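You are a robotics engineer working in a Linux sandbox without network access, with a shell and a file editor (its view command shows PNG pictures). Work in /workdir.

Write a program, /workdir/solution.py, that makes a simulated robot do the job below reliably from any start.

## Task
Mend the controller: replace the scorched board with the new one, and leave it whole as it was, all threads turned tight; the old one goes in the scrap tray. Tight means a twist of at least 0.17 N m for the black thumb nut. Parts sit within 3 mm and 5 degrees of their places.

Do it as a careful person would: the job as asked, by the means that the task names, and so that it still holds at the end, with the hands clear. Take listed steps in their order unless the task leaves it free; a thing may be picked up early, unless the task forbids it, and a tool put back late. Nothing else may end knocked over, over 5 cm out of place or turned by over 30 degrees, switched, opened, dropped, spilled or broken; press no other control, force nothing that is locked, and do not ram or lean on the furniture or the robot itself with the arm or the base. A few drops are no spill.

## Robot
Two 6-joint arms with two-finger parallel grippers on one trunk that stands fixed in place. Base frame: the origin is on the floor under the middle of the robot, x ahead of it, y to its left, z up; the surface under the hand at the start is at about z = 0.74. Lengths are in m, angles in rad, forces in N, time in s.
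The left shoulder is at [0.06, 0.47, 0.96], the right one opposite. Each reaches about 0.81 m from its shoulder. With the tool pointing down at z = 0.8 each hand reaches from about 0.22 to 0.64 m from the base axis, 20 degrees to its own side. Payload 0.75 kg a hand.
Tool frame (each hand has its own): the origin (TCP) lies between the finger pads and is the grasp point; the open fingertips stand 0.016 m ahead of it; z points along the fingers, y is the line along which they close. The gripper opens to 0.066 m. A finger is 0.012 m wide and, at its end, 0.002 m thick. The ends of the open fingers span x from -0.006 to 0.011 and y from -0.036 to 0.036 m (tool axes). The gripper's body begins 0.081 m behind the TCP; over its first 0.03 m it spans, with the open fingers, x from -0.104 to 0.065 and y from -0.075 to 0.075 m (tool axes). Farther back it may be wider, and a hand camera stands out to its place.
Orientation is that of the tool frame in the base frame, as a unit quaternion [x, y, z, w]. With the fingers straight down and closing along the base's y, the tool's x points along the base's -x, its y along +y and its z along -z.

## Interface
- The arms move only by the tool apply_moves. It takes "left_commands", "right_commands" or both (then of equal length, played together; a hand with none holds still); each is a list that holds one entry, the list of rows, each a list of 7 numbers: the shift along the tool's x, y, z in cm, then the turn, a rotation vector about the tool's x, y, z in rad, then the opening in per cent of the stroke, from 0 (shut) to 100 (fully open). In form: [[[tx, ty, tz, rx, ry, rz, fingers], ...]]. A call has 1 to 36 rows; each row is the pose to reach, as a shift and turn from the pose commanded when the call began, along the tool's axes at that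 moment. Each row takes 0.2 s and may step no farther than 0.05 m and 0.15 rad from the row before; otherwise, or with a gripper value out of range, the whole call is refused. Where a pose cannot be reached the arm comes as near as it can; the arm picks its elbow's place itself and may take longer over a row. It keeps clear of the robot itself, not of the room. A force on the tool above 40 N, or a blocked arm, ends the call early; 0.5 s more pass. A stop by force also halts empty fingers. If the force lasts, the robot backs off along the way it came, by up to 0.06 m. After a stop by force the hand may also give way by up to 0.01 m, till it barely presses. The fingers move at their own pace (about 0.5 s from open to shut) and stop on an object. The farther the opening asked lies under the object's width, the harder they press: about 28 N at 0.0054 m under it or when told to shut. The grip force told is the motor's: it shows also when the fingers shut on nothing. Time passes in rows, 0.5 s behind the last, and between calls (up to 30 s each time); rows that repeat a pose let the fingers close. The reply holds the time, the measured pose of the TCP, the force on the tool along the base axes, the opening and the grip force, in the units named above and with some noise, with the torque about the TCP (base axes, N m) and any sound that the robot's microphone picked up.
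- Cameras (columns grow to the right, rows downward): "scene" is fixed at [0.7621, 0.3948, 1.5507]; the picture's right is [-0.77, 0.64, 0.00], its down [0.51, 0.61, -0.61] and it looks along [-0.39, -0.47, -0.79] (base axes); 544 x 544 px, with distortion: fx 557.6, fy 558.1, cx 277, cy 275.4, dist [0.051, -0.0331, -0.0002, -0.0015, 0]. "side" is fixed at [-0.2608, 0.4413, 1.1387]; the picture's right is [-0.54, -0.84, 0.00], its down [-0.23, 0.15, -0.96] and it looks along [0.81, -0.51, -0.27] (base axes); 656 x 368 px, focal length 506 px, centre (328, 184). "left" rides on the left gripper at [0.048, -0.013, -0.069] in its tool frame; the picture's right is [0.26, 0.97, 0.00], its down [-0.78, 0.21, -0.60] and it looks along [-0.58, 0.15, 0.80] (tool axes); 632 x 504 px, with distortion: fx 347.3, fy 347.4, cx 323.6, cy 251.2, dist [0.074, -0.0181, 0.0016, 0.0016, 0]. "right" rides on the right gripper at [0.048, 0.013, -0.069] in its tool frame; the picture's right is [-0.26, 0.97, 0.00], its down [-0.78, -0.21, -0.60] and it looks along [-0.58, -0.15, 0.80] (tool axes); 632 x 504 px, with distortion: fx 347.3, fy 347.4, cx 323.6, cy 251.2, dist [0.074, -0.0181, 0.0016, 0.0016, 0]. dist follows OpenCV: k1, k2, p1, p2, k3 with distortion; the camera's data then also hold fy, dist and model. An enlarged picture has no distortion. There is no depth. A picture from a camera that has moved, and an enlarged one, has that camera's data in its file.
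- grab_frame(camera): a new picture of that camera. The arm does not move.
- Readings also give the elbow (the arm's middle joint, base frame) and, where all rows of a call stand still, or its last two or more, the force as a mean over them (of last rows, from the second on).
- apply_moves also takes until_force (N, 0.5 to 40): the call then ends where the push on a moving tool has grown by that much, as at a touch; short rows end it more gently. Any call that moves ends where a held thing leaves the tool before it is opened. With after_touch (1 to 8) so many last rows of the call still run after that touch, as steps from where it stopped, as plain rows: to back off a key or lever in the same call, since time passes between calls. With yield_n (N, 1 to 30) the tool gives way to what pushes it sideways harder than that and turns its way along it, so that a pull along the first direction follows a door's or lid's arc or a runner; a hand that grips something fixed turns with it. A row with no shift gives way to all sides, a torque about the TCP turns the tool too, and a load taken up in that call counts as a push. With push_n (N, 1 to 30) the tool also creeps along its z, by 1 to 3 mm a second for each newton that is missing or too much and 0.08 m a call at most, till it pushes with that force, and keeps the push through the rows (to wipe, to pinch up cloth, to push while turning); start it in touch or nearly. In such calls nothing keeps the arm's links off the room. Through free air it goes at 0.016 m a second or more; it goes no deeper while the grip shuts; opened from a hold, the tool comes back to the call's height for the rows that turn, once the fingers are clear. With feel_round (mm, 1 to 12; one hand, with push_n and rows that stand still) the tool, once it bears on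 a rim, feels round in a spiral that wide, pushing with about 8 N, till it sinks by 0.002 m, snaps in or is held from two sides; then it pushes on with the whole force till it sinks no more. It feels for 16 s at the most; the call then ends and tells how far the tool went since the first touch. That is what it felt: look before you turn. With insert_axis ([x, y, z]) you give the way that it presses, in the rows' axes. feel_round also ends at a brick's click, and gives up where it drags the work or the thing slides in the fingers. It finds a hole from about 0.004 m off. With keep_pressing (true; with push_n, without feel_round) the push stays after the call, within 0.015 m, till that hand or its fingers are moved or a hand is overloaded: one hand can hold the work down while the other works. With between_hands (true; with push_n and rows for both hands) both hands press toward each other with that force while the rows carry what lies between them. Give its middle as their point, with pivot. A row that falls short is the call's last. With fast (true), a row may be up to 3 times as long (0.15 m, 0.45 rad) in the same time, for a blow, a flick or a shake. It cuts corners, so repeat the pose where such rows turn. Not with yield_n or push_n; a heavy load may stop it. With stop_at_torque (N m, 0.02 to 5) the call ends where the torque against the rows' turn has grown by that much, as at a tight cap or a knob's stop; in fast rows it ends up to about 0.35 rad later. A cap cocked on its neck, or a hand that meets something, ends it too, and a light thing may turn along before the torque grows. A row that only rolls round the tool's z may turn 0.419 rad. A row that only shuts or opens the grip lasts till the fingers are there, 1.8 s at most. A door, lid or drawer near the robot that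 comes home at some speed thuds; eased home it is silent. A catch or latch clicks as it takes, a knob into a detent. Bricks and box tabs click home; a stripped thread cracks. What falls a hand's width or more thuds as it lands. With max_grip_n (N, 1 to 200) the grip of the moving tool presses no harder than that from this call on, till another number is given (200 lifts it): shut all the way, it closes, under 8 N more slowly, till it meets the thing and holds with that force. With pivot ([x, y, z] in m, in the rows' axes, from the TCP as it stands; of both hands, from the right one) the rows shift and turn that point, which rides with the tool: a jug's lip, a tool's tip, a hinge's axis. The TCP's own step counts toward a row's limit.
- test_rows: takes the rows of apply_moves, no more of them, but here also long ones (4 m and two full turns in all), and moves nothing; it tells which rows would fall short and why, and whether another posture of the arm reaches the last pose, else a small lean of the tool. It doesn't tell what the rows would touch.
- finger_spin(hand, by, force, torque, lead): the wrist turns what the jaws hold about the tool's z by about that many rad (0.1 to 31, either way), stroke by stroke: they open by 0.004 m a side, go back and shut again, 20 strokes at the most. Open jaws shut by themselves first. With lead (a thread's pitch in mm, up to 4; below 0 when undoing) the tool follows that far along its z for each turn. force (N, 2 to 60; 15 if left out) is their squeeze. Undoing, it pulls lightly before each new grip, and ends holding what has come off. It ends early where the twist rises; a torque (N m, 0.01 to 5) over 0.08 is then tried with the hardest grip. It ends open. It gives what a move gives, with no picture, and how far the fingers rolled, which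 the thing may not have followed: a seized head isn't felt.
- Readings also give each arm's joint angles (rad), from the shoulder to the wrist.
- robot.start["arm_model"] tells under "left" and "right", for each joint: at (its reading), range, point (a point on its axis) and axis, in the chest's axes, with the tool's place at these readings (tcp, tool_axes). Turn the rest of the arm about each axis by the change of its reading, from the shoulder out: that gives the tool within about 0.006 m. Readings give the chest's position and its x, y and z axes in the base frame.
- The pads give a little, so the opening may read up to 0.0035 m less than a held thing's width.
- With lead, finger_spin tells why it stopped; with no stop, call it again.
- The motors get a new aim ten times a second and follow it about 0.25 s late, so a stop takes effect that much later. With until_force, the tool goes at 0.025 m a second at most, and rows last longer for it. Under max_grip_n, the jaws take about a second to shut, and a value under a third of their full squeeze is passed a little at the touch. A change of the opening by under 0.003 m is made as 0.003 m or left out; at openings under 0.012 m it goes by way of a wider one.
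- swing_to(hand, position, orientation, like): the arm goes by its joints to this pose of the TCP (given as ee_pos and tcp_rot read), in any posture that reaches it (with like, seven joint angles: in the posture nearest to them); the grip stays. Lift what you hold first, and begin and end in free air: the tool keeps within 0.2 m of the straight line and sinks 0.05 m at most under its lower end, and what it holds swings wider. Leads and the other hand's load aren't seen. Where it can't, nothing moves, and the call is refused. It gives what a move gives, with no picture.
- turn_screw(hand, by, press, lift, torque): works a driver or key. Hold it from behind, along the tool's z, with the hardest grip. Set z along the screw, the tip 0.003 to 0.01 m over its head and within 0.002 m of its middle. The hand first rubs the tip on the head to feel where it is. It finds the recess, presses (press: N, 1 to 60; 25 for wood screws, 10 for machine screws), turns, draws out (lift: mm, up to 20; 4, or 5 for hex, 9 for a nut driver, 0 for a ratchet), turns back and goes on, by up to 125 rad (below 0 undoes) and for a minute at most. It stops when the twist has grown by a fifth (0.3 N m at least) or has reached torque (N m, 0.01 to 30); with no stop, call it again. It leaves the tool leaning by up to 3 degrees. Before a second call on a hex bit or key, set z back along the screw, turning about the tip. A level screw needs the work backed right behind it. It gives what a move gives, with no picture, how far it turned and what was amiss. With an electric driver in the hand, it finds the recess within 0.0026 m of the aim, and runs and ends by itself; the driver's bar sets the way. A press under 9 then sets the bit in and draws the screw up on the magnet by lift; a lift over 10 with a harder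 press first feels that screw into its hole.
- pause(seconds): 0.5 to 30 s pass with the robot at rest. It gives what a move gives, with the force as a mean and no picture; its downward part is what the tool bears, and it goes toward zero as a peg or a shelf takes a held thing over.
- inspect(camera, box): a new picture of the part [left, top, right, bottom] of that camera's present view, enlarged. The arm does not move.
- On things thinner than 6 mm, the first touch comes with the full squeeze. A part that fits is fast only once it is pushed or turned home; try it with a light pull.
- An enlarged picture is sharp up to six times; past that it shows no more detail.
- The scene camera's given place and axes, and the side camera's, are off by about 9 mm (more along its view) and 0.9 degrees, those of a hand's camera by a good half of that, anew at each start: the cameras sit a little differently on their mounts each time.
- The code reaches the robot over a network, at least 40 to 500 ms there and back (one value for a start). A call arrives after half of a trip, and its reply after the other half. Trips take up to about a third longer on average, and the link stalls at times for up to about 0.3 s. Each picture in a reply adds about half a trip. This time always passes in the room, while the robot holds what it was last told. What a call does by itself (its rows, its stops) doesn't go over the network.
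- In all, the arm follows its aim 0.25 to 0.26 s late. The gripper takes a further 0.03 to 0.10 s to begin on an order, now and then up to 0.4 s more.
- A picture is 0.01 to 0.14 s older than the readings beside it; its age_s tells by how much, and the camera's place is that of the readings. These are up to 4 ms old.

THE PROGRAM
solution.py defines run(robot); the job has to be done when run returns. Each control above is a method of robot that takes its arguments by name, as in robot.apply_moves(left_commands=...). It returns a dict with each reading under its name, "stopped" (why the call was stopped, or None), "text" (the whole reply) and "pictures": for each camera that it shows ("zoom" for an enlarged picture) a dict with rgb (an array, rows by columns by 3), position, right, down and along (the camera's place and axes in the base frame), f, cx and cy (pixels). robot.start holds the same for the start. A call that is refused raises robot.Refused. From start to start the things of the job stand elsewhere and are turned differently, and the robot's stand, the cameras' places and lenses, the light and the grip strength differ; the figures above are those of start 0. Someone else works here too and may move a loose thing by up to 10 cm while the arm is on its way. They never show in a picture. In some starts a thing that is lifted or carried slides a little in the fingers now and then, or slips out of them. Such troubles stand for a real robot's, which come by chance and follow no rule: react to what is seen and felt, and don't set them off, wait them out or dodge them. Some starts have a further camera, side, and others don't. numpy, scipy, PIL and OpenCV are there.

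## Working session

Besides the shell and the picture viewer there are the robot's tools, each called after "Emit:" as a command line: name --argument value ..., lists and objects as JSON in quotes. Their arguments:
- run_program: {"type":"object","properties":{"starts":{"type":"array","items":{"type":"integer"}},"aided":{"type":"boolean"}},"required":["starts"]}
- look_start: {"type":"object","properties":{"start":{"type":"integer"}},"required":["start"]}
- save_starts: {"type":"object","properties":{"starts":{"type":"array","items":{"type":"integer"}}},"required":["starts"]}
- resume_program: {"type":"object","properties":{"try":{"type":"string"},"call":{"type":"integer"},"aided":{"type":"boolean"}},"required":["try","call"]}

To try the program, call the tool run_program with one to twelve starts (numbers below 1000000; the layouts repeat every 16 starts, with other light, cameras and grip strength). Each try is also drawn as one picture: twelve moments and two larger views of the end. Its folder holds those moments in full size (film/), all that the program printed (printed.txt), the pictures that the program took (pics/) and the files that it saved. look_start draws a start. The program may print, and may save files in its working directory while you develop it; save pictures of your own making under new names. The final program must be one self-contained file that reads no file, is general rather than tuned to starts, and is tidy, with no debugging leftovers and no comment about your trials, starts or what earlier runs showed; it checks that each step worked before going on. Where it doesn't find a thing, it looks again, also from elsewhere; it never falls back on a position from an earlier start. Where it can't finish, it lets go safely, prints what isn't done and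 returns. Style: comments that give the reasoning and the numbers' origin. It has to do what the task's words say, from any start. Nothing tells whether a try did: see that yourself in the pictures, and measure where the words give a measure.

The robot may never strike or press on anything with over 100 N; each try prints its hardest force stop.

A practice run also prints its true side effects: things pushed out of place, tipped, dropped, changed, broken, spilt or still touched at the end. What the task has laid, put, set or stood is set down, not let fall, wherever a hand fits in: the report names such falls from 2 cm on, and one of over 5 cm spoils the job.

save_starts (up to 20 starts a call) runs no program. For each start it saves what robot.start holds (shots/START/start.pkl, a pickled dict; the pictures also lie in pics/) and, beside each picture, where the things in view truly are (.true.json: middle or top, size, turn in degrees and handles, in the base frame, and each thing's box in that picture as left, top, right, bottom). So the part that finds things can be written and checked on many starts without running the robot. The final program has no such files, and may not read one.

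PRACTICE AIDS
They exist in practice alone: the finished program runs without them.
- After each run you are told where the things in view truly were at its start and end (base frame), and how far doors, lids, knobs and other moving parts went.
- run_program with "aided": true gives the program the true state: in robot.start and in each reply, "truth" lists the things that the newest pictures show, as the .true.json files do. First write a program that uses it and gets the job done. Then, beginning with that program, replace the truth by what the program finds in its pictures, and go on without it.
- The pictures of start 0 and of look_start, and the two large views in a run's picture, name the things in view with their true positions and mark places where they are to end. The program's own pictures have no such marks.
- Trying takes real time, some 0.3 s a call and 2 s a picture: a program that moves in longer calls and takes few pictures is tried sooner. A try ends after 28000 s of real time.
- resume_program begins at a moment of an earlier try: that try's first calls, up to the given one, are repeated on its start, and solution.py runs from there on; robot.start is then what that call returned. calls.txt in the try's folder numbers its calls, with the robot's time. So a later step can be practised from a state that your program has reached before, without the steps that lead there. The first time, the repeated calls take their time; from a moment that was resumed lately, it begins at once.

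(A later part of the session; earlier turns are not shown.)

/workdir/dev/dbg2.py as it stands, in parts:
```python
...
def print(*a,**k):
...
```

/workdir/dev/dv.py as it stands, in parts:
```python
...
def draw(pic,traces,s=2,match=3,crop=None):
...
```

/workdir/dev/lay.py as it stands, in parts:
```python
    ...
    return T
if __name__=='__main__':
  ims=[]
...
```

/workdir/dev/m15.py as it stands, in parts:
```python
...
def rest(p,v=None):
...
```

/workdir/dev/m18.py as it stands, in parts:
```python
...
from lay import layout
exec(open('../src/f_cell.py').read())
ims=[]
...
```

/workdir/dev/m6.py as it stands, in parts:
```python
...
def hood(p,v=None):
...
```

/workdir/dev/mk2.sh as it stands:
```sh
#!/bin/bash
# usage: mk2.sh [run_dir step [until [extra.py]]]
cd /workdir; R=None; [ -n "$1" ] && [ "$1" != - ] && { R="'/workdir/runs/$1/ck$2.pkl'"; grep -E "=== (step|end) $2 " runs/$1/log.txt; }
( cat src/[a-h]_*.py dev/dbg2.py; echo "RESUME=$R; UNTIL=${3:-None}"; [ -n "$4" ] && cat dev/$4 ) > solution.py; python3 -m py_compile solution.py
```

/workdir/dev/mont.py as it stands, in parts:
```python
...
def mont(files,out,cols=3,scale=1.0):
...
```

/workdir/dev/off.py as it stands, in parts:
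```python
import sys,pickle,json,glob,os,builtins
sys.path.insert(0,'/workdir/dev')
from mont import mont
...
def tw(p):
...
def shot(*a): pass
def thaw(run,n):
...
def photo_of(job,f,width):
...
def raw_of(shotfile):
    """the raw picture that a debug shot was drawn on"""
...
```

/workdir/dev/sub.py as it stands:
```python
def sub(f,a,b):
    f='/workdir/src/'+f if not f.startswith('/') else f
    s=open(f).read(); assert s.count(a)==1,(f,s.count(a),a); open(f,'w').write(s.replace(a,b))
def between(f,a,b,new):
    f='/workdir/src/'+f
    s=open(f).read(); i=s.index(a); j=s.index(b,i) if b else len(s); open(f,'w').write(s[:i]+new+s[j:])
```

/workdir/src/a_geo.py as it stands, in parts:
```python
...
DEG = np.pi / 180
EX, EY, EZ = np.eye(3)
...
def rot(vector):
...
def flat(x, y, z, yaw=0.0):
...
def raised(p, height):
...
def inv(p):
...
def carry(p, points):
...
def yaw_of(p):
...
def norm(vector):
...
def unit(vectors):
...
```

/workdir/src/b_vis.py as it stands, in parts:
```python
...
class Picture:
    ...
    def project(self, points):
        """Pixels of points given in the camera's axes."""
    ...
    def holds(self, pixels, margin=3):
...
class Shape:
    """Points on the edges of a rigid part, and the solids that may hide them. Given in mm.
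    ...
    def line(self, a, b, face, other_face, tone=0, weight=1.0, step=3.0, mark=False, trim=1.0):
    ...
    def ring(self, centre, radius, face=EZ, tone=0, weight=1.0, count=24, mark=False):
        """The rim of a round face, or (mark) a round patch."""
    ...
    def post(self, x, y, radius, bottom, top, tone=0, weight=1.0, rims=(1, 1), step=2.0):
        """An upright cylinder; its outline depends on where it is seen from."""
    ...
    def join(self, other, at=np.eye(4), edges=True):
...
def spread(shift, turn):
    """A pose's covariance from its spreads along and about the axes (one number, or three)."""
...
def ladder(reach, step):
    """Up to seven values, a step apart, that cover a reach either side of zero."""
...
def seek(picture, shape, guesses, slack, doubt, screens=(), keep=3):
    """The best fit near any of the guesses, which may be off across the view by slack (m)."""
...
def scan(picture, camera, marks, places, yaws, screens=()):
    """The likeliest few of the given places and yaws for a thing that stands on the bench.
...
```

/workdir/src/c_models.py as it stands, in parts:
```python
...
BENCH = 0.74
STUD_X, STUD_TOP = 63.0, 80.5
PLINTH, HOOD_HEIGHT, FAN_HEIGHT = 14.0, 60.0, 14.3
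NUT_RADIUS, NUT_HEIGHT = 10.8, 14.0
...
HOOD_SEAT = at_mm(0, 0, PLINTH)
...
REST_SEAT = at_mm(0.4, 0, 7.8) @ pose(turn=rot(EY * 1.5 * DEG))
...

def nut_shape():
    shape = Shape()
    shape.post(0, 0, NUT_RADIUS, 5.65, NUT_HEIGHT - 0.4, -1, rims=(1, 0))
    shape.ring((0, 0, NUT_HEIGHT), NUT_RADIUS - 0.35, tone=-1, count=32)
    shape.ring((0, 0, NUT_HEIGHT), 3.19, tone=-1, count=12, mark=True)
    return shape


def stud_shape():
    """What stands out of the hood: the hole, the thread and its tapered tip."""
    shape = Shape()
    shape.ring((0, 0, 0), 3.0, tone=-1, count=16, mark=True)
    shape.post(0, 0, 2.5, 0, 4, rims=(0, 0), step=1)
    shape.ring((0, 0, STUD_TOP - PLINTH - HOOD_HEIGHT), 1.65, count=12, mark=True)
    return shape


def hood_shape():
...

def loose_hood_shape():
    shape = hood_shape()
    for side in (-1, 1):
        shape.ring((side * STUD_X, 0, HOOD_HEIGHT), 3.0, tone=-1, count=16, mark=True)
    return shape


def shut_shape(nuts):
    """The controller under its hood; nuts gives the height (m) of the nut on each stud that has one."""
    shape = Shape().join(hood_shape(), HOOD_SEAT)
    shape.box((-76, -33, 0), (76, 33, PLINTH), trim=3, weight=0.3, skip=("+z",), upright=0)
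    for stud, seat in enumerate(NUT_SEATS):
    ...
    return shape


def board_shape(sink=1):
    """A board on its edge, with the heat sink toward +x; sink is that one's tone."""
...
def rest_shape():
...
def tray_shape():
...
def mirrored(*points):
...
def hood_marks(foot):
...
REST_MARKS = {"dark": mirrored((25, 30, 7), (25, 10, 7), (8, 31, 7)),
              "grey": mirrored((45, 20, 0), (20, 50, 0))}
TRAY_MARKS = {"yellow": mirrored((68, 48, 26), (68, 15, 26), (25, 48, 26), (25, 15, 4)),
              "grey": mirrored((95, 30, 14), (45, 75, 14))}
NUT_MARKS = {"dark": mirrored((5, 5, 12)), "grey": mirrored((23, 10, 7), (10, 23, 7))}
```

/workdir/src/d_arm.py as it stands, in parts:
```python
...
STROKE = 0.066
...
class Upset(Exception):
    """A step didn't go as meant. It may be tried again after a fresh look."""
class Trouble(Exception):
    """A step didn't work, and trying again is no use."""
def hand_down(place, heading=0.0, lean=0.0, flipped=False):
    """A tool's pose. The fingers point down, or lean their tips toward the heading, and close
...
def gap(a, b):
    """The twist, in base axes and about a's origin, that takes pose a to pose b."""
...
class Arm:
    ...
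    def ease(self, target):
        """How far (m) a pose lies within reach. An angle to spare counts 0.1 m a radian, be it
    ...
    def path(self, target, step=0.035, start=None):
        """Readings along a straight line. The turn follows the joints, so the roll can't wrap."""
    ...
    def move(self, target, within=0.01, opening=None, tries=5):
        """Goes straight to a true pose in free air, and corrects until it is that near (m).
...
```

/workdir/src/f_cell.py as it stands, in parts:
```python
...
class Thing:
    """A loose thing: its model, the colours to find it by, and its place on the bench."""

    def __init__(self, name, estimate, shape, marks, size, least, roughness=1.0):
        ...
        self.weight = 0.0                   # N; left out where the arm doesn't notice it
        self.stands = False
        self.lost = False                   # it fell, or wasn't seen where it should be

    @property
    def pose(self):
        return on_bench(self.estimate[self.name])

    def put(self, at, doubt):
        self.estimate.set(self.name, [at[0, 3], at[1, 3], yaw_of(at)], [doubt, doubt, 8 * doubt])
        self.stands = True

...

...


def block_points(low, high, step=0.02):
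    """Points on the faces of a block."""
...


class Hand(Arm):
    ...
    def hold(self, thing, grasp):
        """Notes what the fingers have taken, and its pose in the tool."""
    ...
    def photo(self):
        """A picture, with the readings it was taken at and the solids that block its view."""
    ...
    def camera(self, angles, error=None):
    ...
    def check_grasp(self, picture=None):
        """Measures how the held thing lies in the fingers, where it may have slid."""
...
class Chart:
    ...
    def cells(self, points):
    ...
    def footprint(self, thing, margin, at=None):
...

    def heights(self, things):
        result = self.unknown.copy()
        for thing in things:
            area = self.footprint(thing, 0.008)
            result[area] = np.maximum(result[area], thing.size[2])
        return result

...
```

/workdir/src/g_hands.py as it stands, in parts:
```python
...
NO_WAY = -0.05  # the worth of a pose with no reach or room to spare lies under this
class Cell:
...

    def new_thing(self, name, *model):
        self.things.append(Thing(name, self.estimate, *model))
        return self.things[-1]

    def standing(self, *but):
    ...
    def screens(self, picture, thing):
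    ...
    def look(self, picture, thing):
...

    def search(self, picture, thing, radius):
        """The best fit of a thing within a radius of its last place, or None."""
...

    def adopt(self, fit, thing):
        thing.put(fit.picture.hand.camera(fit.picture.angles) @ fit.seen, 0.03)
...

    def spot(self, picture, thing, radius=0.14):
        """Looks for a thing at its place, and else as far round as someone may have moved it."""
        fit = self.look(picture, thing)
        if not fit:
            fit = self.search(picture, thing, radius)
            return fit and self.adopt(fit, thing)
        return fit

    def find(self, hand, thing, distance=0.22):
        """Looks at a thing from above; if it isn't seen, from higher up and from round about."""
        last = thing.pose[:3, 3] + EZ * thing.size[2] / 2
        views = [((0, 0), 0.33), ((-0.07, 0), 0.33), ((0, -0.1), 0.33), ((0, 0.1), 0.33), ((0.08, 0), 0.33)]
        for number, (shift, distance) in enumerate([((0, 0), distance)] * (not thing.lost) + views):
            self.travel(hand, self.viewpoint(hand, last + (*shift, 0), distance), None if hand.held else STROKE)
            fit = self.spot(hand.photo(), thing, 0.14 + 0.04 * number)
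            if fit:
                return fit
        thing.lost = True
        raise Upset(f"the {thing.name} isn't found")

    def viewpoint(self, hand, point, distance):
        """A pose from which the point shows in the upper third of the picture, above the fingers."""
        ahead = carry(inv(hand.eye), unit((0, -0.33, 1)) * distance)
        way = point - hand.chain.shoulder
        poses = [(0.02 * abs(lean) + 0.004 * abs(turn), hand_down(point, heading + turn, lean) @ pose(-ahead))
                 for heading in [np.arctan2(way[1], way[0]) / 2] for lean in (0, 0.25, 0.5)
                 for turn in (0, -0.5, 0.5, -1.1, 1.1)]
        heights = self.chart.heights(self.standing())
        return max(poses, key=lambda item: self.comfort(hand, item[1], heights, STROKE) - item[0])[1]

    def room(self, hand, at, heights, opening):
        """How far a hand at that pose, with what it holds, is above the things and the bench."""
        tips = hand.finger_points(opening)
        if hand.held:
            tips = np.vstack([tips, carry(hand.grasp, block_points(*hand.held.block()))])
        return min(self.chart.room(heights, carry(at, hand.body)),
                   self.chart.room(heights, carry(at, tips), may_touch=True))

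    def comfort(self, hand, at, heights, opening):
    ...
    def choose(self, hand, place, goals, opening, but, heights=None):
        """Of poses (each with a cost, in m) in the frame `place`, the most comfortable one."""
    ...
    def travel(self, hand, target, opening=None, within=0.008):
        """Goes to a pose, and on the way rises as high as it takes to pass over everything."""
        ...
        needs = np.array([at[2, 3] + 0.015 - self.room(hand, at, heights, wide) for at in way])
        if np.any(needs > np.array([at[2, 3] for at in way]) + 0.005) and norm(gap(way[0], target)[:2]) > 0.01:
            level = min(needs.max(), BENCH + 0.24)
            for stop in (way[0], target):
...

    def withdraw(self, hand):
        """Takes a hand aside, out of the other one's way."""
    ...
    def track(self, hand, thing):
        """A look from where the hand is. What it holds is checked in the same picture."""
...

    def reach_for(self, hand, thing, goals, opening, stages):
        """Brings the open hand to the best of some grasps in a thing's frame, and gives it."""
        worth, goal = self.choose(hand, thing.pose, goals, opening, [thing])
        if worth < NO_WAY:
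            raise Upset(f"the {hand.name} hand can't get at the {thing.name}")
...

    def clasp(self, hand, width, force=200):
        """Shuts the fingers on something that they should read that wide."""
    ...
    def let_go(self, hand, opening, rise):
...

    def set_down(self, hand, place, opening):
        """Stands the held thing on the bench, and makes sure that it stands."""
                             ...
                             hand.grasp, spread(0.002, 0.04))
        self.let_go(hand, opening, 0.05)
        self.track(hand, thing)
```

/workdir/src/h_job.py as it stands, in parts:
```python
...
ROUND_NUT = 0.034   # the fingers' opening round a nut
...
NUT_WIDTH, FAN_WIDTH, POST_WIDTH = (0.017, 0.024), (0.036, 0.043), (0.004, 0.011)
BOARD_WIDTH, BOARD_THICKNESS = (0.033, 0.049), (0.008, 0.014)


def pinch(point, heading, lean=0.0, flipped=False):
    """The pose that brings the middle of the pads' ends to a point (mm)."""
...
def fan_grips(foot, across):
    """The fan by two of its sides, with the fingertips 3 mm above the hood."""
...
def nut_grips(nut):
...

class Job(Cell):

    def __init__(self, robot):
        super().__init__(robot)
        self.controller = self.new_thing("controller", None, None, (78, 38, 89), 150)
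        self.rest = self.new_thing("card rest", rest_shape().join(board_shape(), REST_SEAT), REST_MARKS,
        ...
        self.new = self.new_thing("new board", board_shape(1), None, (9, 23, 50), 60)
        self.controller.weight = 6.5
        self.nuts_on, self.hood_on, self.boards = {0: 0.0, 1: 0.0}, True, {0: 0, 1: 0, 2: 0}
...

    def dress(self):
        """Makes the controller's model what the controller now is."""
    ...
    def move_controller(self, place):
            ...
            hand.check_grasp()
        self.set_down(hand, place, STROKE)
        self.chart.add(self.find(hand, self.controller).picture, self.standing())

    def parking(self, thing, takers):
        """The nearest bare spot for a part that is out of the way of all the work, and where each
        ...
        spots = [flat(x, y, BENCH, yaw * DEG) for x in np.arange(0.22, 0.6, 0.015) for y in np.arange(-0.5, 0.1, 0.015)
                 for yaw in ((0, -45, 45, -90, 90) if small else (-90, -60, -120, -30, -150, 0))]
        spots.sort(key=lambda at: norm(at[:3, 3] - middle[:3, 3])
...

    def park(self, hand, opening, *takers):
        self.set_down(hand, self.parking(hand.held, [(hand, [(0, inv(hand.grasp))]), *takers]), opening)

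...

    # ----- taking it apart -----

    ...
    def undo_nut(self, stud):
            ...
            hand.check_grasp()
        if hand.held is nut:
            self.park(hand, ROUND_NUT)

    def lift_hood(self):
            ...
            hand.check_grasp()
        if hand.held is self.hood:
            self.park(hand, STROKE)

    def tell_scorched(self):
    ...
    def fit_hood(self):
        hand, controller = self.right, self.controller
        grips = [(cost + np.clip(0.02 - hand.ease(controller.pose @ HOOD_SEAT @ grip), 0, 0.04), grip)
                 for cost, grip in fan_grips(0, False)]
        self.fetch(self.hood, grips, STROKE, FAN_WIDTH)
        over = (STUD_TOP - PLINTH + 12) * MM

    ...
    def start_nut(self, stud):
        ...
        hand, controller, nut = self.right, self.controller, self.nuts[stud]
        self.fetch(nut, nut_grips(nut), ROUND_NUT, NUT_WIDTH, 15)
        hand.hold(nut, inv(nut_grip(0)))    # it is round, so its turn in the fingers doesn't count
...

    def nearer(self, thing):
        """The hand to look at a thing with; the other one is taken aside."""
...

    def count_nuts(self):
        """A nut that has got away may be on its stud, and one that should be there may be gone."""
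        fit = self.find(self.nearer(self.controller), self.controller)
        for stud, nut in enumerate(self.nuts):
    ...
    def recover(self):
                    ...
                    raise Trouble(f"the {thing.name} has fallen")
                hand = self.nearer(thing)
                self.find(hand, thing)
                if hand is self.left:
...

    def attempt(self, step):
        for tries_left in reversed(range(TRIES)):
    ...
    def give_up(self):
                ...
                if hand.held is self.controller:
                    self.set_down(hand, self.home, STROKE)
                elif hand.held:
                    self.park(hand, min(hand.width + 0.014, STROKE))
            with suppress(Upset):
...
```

View /tmp/a.png

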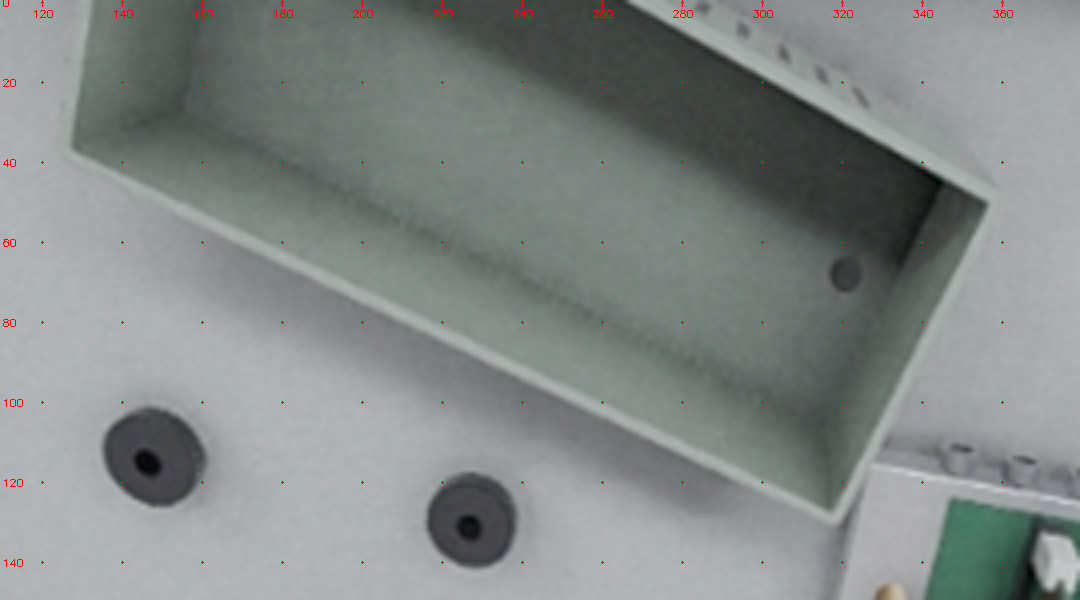

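```bash
cd /workdir && python3 - <<'E'
exec(open('/workdir/dev/sub.py').read())
between('c_models.py','def nut_shape():','def stud_shape','''def nut_shape():
    """A knurled head on a narrower neck; the bore shows black at both ends."""
    shape = Shape()
    shape.post(0, 0, NUT_RADIUS, 5.65, NUT_HEIGHT - 0.4, -1, rims=(1, 0))
    shape.post(0, 0, 6.4, 0, 5.65, -1, 0.7, rims=(1, 0))
    shape.ring((0, 0, NUT_HEIGHT), NUT_RADIUS - 0.35, tone=-1, count=32)
    for z, face in ((NUT_HEIGHT, EZ), (0, -EZ)):
        shape.ring((0, 0, z), 3.19, face, -1, count=12, mark=True)
    return shape


''')
between('c_models.py','def loose_hood_shape():','def shut_shape','''def loose_hood_shape():
    """With the holes for the studs, and the shade inside its 2 mm walls."""
    shape = hood_shape()
    for side in (-1, 1):
        shape.ring((side * STUD_X, 0, HOOD_HEIGHT), 3.0, tone=-1, count=16, mark=True)
        shape.line((-74, 31 * side, 0), (74, 31 * side, 0), -EZ, side * EY, -1, mark=True)
        shape.line((74 * side, -31, 0), (74 * side, 31, 0), -EZ, side * EX, -1, mark=True)
    return shape


''')
sub('c_models.py','''NUT_MARKS = {''','''TIPPED_HOOD_MARKS = {"sage": mirrored((68, 20, 66), (60, 8, 66), (35, 24, 66)),
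                     "grey": mirrored((115, 15, 30), (50, 70, 30))}
NUT_MARKS = {''')
sub('f_cell.py','''        self.stands = False
        self.lost = False ''','''        self.tilt = 0                       # degrees that it is tipped by
        self.stands = False
        self.lost = False ''')
sub('f_cell.py','''def block_points(low''','''class Part(Thing):
    """A thing that is carried about. If it falls, it may come to lie tipped about its x axis,
    toward +y. Its lies are those tilts, each with the colours to find it by."""

    def __init__(self, name, estimate, model, lies, least, roughness=1.0):
        super().__init__(name, estimate, model, lies[0], np.zeros(3), least, roughness)
        self.model, self.lies = model, lies
        self.lay(0)

    def lay(self, tilt):
        """Tips the model. `frame` is then the part's own frame, seen from its place on the bench."""
        turn = rot(-EX * tilt * DEG)
        points = self.model.rows[:, :3] @ turn.T
        low, high = points.min(0), points.max(0)
        self.tilt, self.marks = tilt, self.lies.get(tilt)
        self.frame = pose((0, -(low[1] + high[1]) / 2, -low[2]), turn)
        self.shape, self.size = Shape().join(self.model, self.frame), (high - low) * (0.5, 0.5, 1)


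def block_points(low''')
E
cat > /tmp/t1.py <<'E'
import sys;sys.path.insert(0,'/workdir/dev')
from off import *
def remake(job):
    for t in job.things: t.tilt=0
    for old,model,lies in [(job.hood,loose_hood_shape(),{0:hood_marks(0),90:TIPPED_HOOD_MARKS,180:TIPPED_HOOD_MARKS})]+[(n,nut_shape(),dict.fromkeys((0,52,90,180),NUT_MARKS)) for n in job.nuts]:
        old.__class__=Part;old.model,old.lies=model,lies;old.lay(0)
    job.rest.shape=rest_shape().join(board_shape(),REST_SEAT) if job.rest.size[2]>0.03 else rest_shape()
    job.dress()
if __name__=='__main__':
    job=thaw('039_start80',4);job.hood_on=False;remake(job)
    job.hood.put(flat(0.384,-0.152,BENCH,-1.06),0.03);ims=[]
    for n in (221,224,232,235):
        p=photo_of(job,'/workdir/runs/039_start80/pics/%d_right.png'%n,0.066)
        for tilt in (0,90,180):
            job.hood.lay(tilt);job.hood.least=40
            f=job.search(p,job.hood,0.25)
            print(n,tilt,job.hood.size,f and (f.count,round(f.share,2),tw(p.hand.camera(p.angles)@f.seen)))
        ims.append(draw(p,[f.trace] if f else [],1))
    mont(ims,'/tmp/a.png',2,1)
E
python3 /tmp/t1.py
```

```text
221 0 [0.076 0.033 0.074] None
221 90 [0.076 0.037 0.066] None
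221 180 [0.076 0.033 0.074] (181, 0.92, '[255.0 -212.8 740.3 | -1.2 -0.1 -105.1]')
224 0 [0.076 0.033 0.074] None
224 90 [0.076 0.037 0.066] None
224 180 [0.076 0.033 0.074] None
232 0 [0.076 0.033 0.074] None
232 90 [0.076 0.037 0.066] None
232 180 [0.076 0.033 0.074] None
235 0 [0.076 0.033 0.074] None
235 90 [0.076 0.037 0.066] None
235 180 [0.076 0.033 0.074] (167, 0.88, '[255.5 -213.0 738.1 | 0.2 1.1 -104.6]')
```

View /tmp/a.png

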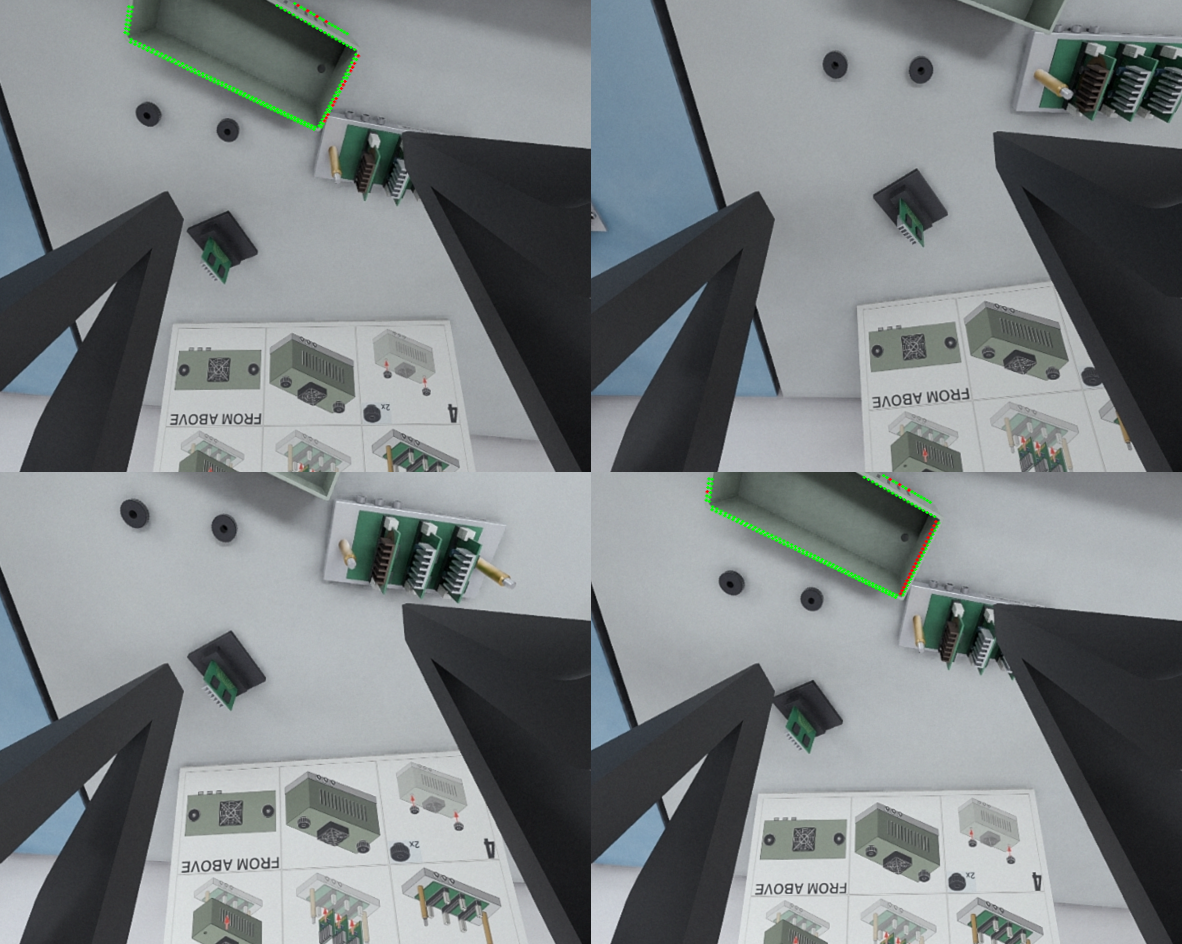

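```bash
cd /workdir && cp /tmp/t1.py dev/remake.py && cat > /tmp/t2.py <<'E'
import sys;sys.path.insert(0,'/workdir/dev')
from remake import *
import time
job=thaw('039_start79',10);remake(job);nut=job.nuts[0];print(tw(nut.pose));ims=[]
def tryall(job,nut,p):
    row=[]
    camera=p.hand.camera(p.angles);screens=job.screens(p,nut)
    nut.lay(0);f=job.search(p,nut,0.05)
    if not f:
        nut.lay(180);f=job.search(p,nut,0.05)
    if not f: print('none');return
    at=camera@f.seen;mid=carry(at,(0,0,0.009))
    ray=unit(mid-camera[:3,3]);place=camera[:3,3]+ray*(BENCH+0.009-camera[2,3])/ray[2]
    for tilt in nut.lies:
        nut.lay(tilt);t=time.time()
        g=[inv(camera)@flat(place[0],place[1],BENCH,y) for y in (np.arange(18)*20*DEG if tilt%180 else [0])]
        f=seek(p,nut.shape,g,0.008,spread(0.004,(0.02,0.02,0.15)),screens)
        row.append('%d: %d %.2f m%.0f z%.1f'%(tilt,f.count,f.share,f.merit,((camera@f.seen)[2,3]-BENCH)*1e3))
        c=p.project(carry(f.seen,(0,0,0.008))).astype(int);r=int(0.02*347/f.seen[2,3]);s=max(1,int(100/r))
        ims.append(cv2.resize(draw(p,f.trace,s,crop=(max(c[0]-r,0),max(c[1]-r,0),c[0]+r,c[1]+r)),(200,200)))
    print('d %.2f slant %.0f'%(norm(place-camera[:3,3]),np.degrees(np.arccos(-ray[2]))),' | '.join(row))
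for n,w in ((133,.066),(365,.034),(368,.034),(371,.034)):
    tryall(job,nut,photo_of(job,'/workdir/runs/039_start79/pics/%d_right.png'%n,w))
job=thaw('039_start76',10);remake(job);nut=job.nuts[0]
for f in sorted(glob.glob('/workdir/runs/039_start76/s*left_nut*'))[-3:]:
    tryall(job,nut,photo_of(job,raw_of(f),0.034))
mont(ims,'/tmp/a.png',8,0.8)
E
python3 /tmp/t2.py
```

```text
[545.6 -268.3 740.0 | 0.0 0.0 0.3]
d 0.35 slant 26 0: 47 0.80 m38 z-2.4 | 52: 47 0.72 m34 z-1.5 | 90: 42 0.57 m24 z-0.5 | 180: 61 0.76 m47 z-1.5
d 0.15 slant 15 0: 34 0.65 m22 z-4.0 | 52: 34 0.59 m20 z-2.8 | 90: 29 0.37 m11 z-2.9 | 180: 47 0.60 m28 z0.1
d 0.10 slant 21 0: 33 0.60 m20 z-5.0 | 52: 32 0.46 m15 z-2.5 | 90: 28 0.38 m11 z0.4 | 180: 51 0.65 m33 z-0.2
d 0.08 slant 27 0: 30 0.54 m16 z-5.5 | 52: 24 0.45 m11 z-2.0 | 90: 32 0.41 m13 z-3.7 | 180: 52 0.63 m33 z-0.4
d 0.15 slant 16 0: 41 0.78 m32 z-0.1 | 52: 31 0.57 m18 z-6.7 | 90: 36 0.47 m17 z-1.5 | 180: 39 0.53 m21 z4.2
d 0.10 slant 24 0: 44 0.81 m36 z-0.3 | 52: 24 0.44 m11 z-1.3 | 90: 20 0.28 m6 z0.1 | 180: 41 0.55 m22 z4.8
d 0.08 slant 30 0: 42 0.75 m32 z-0.4 | 52: 20 0.37 m7 z-0.6 | 90: 27 0.33 m9 z0.3 | 180: 43 0.56 m24 z5.0
```

View /tmp/a.png

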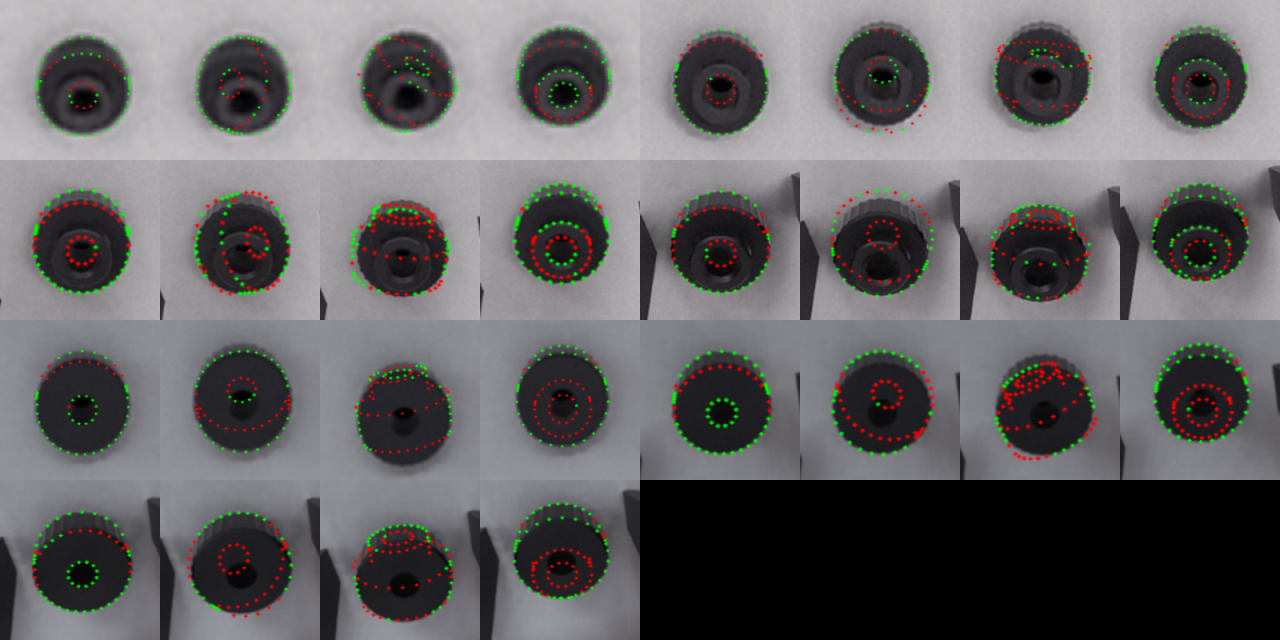

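```bash
cd /workdir && python3 - <<'E'
exec(open('/workdir/dev/sub.py').read())
sub('c_models.py','shape.post(0, 0, 6.4, 0, 5.65, -1, 0.7, rims=(1, 0))','shape.post(0, 0, 6.4, 0, 5.65, -1, 0.4, rims=(1, 0))')
sub('f_cell.py','''    def heights(self, things):
        result = self.unknown.copy()
        for thing in things:
            area = self.footprint(thing, 0.008)
''','''    def heights(self, things, slack=0.0):
        """With a margin of 8 mm round the things, less the slack."""
        result = np.maximum(self.unknown - 2 * slack, 0)
        for thing in things:
            area = self.footprint(thing, 0.008 - slack)
''')
sub('g_hands.py','''    def new_thing(self, name, *model):
        self.things.append(Thing(name, self.estimate, *model))
''','''    def new_thing(self, kind, name, *model):
        self.things.append(kind(name, self.estimate, *model))
''')
between('g_hands.py','    def search(self','    def adopt(','''    def search(self, picture, thing, radius, share=0.6):
        """The best fit of a thing within a radius of its last place, or None."""
        camera, last, small = picture.hand.camera(picture.angles), thing.pose, thing.size[0] < 0.02
        # The nuts drawn on the leaflet look like real ones, but don't lie on plain bench.
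        places = self.chart.places[~self.chart.rough] if small else self.chart.places[::2, ::2].reshape(-1, 3)
        places = places[(np.linalg.norm(places - last[:3, 3], axis=1) < radius) & (places[:, 0] > 0.15)]
        for other in self.standing(thing):
            if not other.lost:
                places = places[~self.chart.footprint(other, 0.004)[self.chart.cells(places)]]
        places = places[picture.holds(picture.project(carry(inv(camera), places)))]
        yaws = yaw_of(last) + (np.zeros(1) if small else np.arange(-90, 90, 10) * DEG)
        turns = ladder(0.07 * (not small), 0.07)
        if thing.tilt % 180:    # on its side it points some way, which its marks don't tell
            turns = np.arange(0, 360, 20) * DEG if small else np.r_[turns, turns + np.pi]
        screens, fits = self.screens(picture, thing), []
        for found in scan(picture, camera, thing.marks, places, yaws, screens) if len(places) else ():
            guess = inv(camera) @ found
            guesses = [pose(guess[:3, 3] * farther) @ guess @ flat(0, 0, 0, turn)
                       for farther in ladder(0.1, 0.05) for turn in turns]
            fits.append(seek(picture, thing.shape, guesses, 0.015, spread(0.012, 0.05), screens, keep=2))
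        fits = [fit for fit in fits if fit and fit.share > share and fit.count > thing.least]
        return max(fits, key=lambda fit: fit.merit, default=None)

    def rummage(self, picture, part, radius):
        """Searches for a part in each way that it may lie, and leaves it in the likeliest."""
        fits = {}
        for tilt in part.lies:
            part.lay(tilt)
            fits[tilt] = self.search(picture, part, radius, 0.5)
        print('  lies', part.name, {t: f and '%.2f/%d' % (f.share, f.count) for t, f in fits.items()}); any(fits.values()) or shot(picture, None, 'NONE')  #dbg
        part.lay(max(fits, key=lambda tilt: fits[tilt].merit if fits[tilt] else 0))
        return fits[part.tilt]

''')
between('g_hands.py','    def spot(self','    def room(','''    def spot(self, picture, thing, radius=0.14):
        """Looks for a thing at its place, and else as far round as someone may have moved it."""
        if thing.lost and isinstance(thing, Part):
            fit = self.rummage(picture, thing, radius)
        elif fit := self.look(picture, thing):
            return fit
        else:
            fit = self.search(picture, thing, radius)
        return fit and self.adopt(fit, thing)

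    def find(self, hand, thing, distance=0.22):
        """Looks at a thing from above, and from higher up if it isn't seen."""
        for distance in (distance, 0.33):
            fit = self.spot(self.view(hand, thing.middle, distance), thing)
            if fit:
                return fit
        thing.lost = True
        raise Upset(f"the {thing.name} isn't where it was")

    def view(self, hand, point, distance, slant=0.0):
        """A picture that shows a point in its upper third, above the fingers, past other things."""
        ahead = carry(inv(hand.eye), unit((0, -0.33, 1)) * distance)
        way = point - hand.chain.shoulder
        heights = self.chart.heights(self.standing())
        poses = []
        for lean in (0, 0.25, 0.5):
            for turn in (0, -0.5, 0.5, -1.1, 1.1, -1.7, 1.7, -2.4, 2.4):
                at = hand_down(point, np.arctan2(way[1], way[0]) / 2 + turn, lean) @ pose(-ahead)
                sight = np.linspace(point, (at @ inv(hand.eye))[:3, 3])
                blocked = np.mean(sight[:, 2] - BENCH < heights[self.chart.cells(sight)])
                poses.append((0.02 * abs(lean - slant) + 0.004 * abs(turn) + 0.05 * blocked, at))
        self.travel(hand, max(poses, key=lambda item: self.comfort(hand, item[1], heights, STROKE) - item[0])[1],
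                    None if hand.held else STROKE)
        return hand.photo()

''')
sub('f_cell.py','''    def put(self, at, doubt):''','''    @property
    def middle(self):
        return self.pose[:3, 3] + EZ * self.size[2] / 2

    def put(self, at, doubt):''')
sub('g_hands.py','''        if np.any(needs > np.array([at[2, 3] for at in way]) + 0.005) and norm(gap(way[0], target)[:2]) > 0.01:
''','''        sweep = norm(gap(way[0], target) * (1, 1, 0, 0.04, 0.04, 0.04))
        if sweep > 0.01 and np.any(needs > np.array([at[2, 3] for at in way]) + 0.005):
''')
sub('g_hands.py','''    def reach_for(self, hand, thing, goals, opening, stages):''','''    def reach_for(self, hand, thing, goals, opening, stages, heights=None):''')
sub('g_hands.py','''        worth, goal = self.choose(hand, thing.pose, goals, opening, [thing])
''','''        worth, goal = self.choose(hand, thing.pose, goals, opening, [thing], heights)
''')
sub('g_hands.py','''        self.let_go(hand, opening, 0.05)
        self.track(hand, thing)
''','''        self.let_go(hand, min(hand.width + 0.026, STROKE), 0.05)
        if thing.tilt:
            thing.lost = True   # it settles into one of its lies
        else:
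            self.track(hand, thing)
''')
sub('g_hands.py','def set_down(self, hand, place, opening):','def set_down(self, hand, place):')

sub('h_job.py','''class Job(Cell):
''','''def loose_grips(part, tilt):
    """The points (mm) and headings by which a leaning hand can pinch a part in one of its lies:
    the nut by its head, the hood by its fan, or by an end wall where it lies on the fan."""
    if part.size[0] < 0.02:
        y, z = {0: (0, 10.5), 52: (1, 13), 90: (4, 12.3), 180: (0, 8.5)}[tilt]
        return [((0, y * abs(np.sin(heading)), z), heading)
                for heading in np.arange(-180, 180, 90 if tilt % 180 else 30) * DEG]
    return {0: [((0, 0, 71), heading) for heading in np.arange(4) * np.pi / 2],
            90: [((0, 34, 38), -np.pi / 2)],
            180: [((x, 0, 62), heading) for x in (-75, 75) for heading in (-np.pi / 2, np.pi / 2)]}[tilt]


def jaws(part):
    """The opening round a loose part, what the fingers may read on it, and their squeeze (N)."""
    if part.size[0] < 0.02:
        return ROUND_NUT, (0.01, NUT_WIDTH[1]), 15
    return (0.03, WALL_WIDTH, 200) if part.tilt == 180 else (STROKE, FAN_WIDTH, 200)


class Job(Cell):
''')
sub('h_job.py','''BOARD_WIDTH, BOARD_THICKNESS = (0.033, 0.049), (0.008, 0.014)
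''','''BOARD_WIDTH, BOARD_THICKNESS, WALL_WIDTH = (0.033, 0.049), (0.008, 0.014), (-0.002, 0.004)
# Just above the bench the hand can lean 35 degrees to its bulky side and 42 to its camera's.
# A part that is picked up the one way and set down the other is turned up by their sum.
LEAN, TURN_UP = 35, 77
''')
between('h_job.py','        self.controller = self.new_thing(','        self.controller.weight','''        self.controller = self.new_thing(Thing, "controller", None, None, (78, 38, 89), 150)
        self.rest = self.new_thing(Thing, "card rest", rest_shape().join(board_shape(), REST_SEAT), REST_MARKS,
                                   (30, 35, 58), 120, 1.5)
        self.tray = self.new_thing(Thing, "scrap tray", tray_shape(), TRAY_MARKS, (75, 55, 28), 70, 3)
        self.hood = self.new_thing(Part, "hood", loose_hood_shape(), HOOD_LIES, 120)
        self.nuts = [self.new_thing(Part, f"{side} nut", nut_shape(), NUT_LIES, 24, 2) for side in ("left", "right")]
        self.old = self.new_thing(Thing, "scorched board", board_shape(0), None, (9, 23, 50), 60)
        self.new = self.new_thing(Thing, "new board", board_shape(1), None, (9, 23, 50), 60)
''')
s=open('src/c_models.py').read().rstrip()+'''
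HOOD_LIES = {0: hood_marks(0), 90: TIPPED_HOOD_MARKS, 180: TIPPED_HOOD_MARKS}
NUT_LIES = dict.fromkeys((0, 52, 90, 180), NUT_MARKS)   # at 52 degrees it rests on head and neck
'''
open('src/c_models.py','w').write(s)
sub('h_job.py','self.set_down(hand, place, STROKE)','self.set_down(hand, place)')
sub('h_job.py','self.set_down(hand, self.home, STROKE)','self.set_down(hand, self.home)')
sub('h_job.py','self.park(hand, min(hand.width + 0.014, STROKE))','self.park(hand)')
sub('h_job.py','for yaw in ((0, -45, 45, -90, 90) if small else (-90, -60, -120, -30, -150, 0))]','for yaw in range(-180, 180, 45 if small else 30)]')
between('h_job.py','    def park(self','    # ----- taking it apart','''    def park(self, hand, *takers):
        self.set_down(hand, self.parking(hand.held, [(hand, [(0, inv(hand.grasp))]), *takers]))

    # ----- picking up loose parts, however they have come to lie -----

    def next_grips(self, part):
        """The right hand's grips for fitting a part, or for turning it up if it is tipped."""
        tilt = min(part.lies, key=lambda lie: abs(lie - part.tilt))
        if tilt:
            return [(0, pinch(point, heading, LEAN, True)) for point, heading in loose_grips(part, tilt)
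                    if tilt == 180 or np.sin(heading) < -0.9]
        if part is not self.hood:
            return nut_grips(part)
        return [(cost + np.clip(0.02 - self.right.ease(self.controller.pose @ HOOD_SEAT @ grip), 0, 0.04), grip)
                for cost, grip in fan_grips(0, False)]

    def take(self, hand, part, grips, slack=0.0):
        """Picks a part up, if the hand gets at it by any of the grips."""
        opening, width, force = jaws(part)
        heights = self.chart.heights(self.standing(part), slack)
        if self.choose(hand, part.pose, grips, opening, (), heights)[0] < NO_WAY:
            return False
        self.withdraw(self.left if hand is self.right else self.right)
        grip = self.reach_for(hand, part, grips, opening, [(0.07, 0.006), (0.02, 0.0015), (0, 0.0008)], heights)
        print('  take', hand.name, part.name, part.tilt, slack, tw(part.pose), tw(grip))  #dbg
        self.clasp(hand, width, force)
        hand.hold(part, inv(grip))
        hand.move(raised(hand.pose, 0.02))
        hand.check_grasp()
        return True

    def turn_up(self, part):
        """Tips the model of the held part, so that it will be set down that way."""
        hand = self.right
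        # Upside down it is alike from every side that it can be taken from.
        x, y, _ = inv(hand.first_grasp)[:3, 2]
        own = hand.grasp @ flat(0, 0, 0, np.arctan2(y, x) + np.pi / 2) @ part.frame
        part.lay(max(part.tilt - TURN_UP, 0))
        hand.hold(part, own @ inv(part.frame))

    def fetch(self, part):
        """Takes a loose part in the right hand, upright. One that is tipped is first turned up.
        One that is hard to get at is first brought into the open, by whichever hand can and, if
        need be, with less room to spare."""
        for _ in range(8):
            for hand in (self.right, self.left):
                if hand.held:
                    self.park(hand, (self.right, self.next_grips(part)))
                    part.lost = True
            if part.lost:
                self.locate(part)
            if self.take(self.right, part, self.next_grips(part)):
                if not part.tilt:
                    return
                self.turn_up(part)
                continue
            grips = [(0.0002 * lean, pinch(point, heading, lean, flipped)) for point, heading in loose_grips(part, part.tilt)
                     for lean in (0, 18, LEAN)[part.tilt == 90:] for flipped in (False, True)]
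            if not any(self.take(hand, part, grips, slack) for slack in (0, 0.008, 0.016) for hand in (self.right, self.left)):
                raise Trouble(f"no hand gets at the {part.name}")
        raise Trouble(f"the {part.name} can't be stood upright")

    def stow(self, part):
        """Parks a part that has come off. If it fell it may be in the way, so it is picked up."""
        if part.tilt or self.right.held is not part:
            self.fetch(part)
        self.park(self.right)

''')
sub('h_job.py','''        if hand.held is nut:
            self.park(hand, ROUND_NUT)
''','''        self.stow(nut)
''')
sub('h_job.py','''        if hand.held is self.hood:
            self.park(hand, STROKE)
''','''        self.stow(self.hood)
''')
between('h_job.py','''        grips = [(cost + np.clip(0.02 - hand.ease(controller.pose @ HOOD_SEAT''','''        over = (STUD_TOP''','''        self.fetch(self.hood)
''')
sub('h_job.py','self.fetch(nut, nut_grips(nut), ROUND_NUT, NUT_WIDTH, 15)','self.fetch(nut)')
between('h_job.py','    def nearer(self','    def count_nuts','''    def nearer(self, point):
        """The hand to look at a point with; the other one is taken aside."""
        hand, other = sorted((self.right, self.left), key=lambda hand: (
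            hand.held is self.hood, point[1] * hand.side < 0.1 * (hand is self.left)))
        self.withdraw(other)
        return hand

    def locate(self, thing):
        """Searches the bench for a thing that has got away, outward from where it was. How a
        part lies shows only from near by, and best at a slant."""
        last = thing.middle
        points = [np.array((x, y, BENCH)) for x in (0.26, 0.39, 0.52) for y in (-0.4, -0.2, 0, 0.2, 0.4)]
        for point in sorted([last] + points, key=lambda point: norm(point - last)):
            if not self.spot(self.view(self.nearer(point), point, 0.33), thing, 0.3 + norm(point - last)):
                continue
            for slant in (0.4, 0):
                picture = self.view(self.nearer(thing.middle), thing.middle, 0.11 + 2 * thing.size[0], slant)
                thing.lost = True
                if self.spot(picture, thing, 0.03):
                    print('  located', thing.name, thing.tilt, tw(thing.pose))  #dbg
                    return self.withdraw(self.left)
        raise Trouble(f"the {thing.name} isn't found")

''')
sub('h_job.py','fit = self.find(self.nearer(self.controller), self.controller)','fit = self.find(self.nearer(self.controller.middle), self.controller)')
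between('h_job.py','''                hand = self.nearer(thing)
''','''    def attempt(''','''                self.locate(thing)

''')
E
grep -n "viewpoint\|nut_grips\|\.marks" src/*.py
```

```text
src/f_cell.py:13:        self.shape, self.marks = shape, marks
src/f_cell.py:56:        self.tilt, self.marks = tilt, self.lies.get(tilt)
src/g_hands.py:95:        for found in scan(picture, camera, thing.marks, places, yaws, screens) if len(places) else ():
src/h_job.py:38:def nut_grips(nut):
src/h_job.py:99:            self.controller.shape, self.controller.marks = shut_shape(self.nuts_on), SHUT_MARKS
src/h_job.py:102:            self.controller.marks = OPEN_MARKS
src/h_job.py:254:            return nut_grips(part)
src/h_job.py:727:                if thing.marks is None:
```

```bash
cd /workdir && python3 - <<'E'
exec(open('/workdir/dev/sub.py').read())
sub('f_cell.py','self.lies.get(tilt)','self.lies.get(tilt, self.marks)')
E
cat > dev/x_remake.py <<'E'
def remake(job):
    for t in job.things: t.tilt=0
    for old,model,lies in [(job.hood,loose_hood_shape(),HOOD_LIES)]+[(n,nut_shape(),NUT_LIES) for n in job.nuts]:
        old.__class__=Part;old.model,old.lies=model,lies;old.lay(0)
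    job.hood.least=120
    job.rest.shape=rest_shape().join(board_shape(),REST_SEAT) if job.rest.size[2]>0.03 else rest_shape()
    job.dress();job.overview=[]
mend=remake
E
cat dev/x_remake.py > dev/x1.py; cat >> dev/x1.py <<'E'
def mend(job):
    remake(job);job.nuts[0].lost=True
E
dev/mk2.sh 039_start79 10 11 x1.py
```

```text
=== step 10 tighten the left nut call 310 t 587.0 cpu 43
```

Emit:
resume_program --try "039_start79" --call 310

```text
start 79: the program ran to its end; ended at 995 s after 204 calls; force stops 0; side effects: none; picture: runs/040_start79/film.png
truly, at the start (base frame, m): controller base middle [0.488, -0.179, 0.78], turned -92.0 degrees; fan hood middle [0.488, -0.179, 0.791], turned -92.0 degrees; board middle [0.327, -0.198, 0.773], turned -69.0 degrees; black thumb nut middle [0.49, -0.116, 0.821], turned -92.0 degrees; black thumb nut middle [0.486, -0.242, 0.821], turned -92.0 degrees; scrap top [0.348, 0.037, 0.744], turned -163.0 degrees; scrap tray middle [0.348, 0.037, 0.754], turned -163.0 degrees; card rest middle [0.326, -0.194, 0.751], turned -69.0 degrees; controller leaflet middle [0.646, 0.049, 0.873], turned -87.0 degrees
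truly, at the end (base frame, m): controller base middle [0.424, -0.112, 0.78], turned -73.0 degrees; fan hood middle [0.425, -0.112, 0.791], turned -72.0 degrees; board middle [0.434, -0.144, 0.781], turned -73.0 degrees; black thumb nut middle [0.406, -0.052, 0.821], turned -47.0 degrees; black thumb nut middle [0.249, -0.105, 0.747], turned 141.0 degrees; scorched board middle [0.35, 0.035, 0.75], turned -164.0 degrees; scrap top [0.348, 0.037, 0.744], turned -163.0 degrees; scrap tray middle [0.348, 0.037, 0.754], turned -163.0 degrees; card rest middle [0.325, -0.195, 0.751], turned -69.0 degrees; controller leaflet middle [0.646, 0.049, 0.873], turned -87.0 degrees; label middle [0.393, 0.6, 0.815], turned -90.0 degrees; label feeder middle [0.426, 0.6, 0.777], turned -90.0 degrees
```

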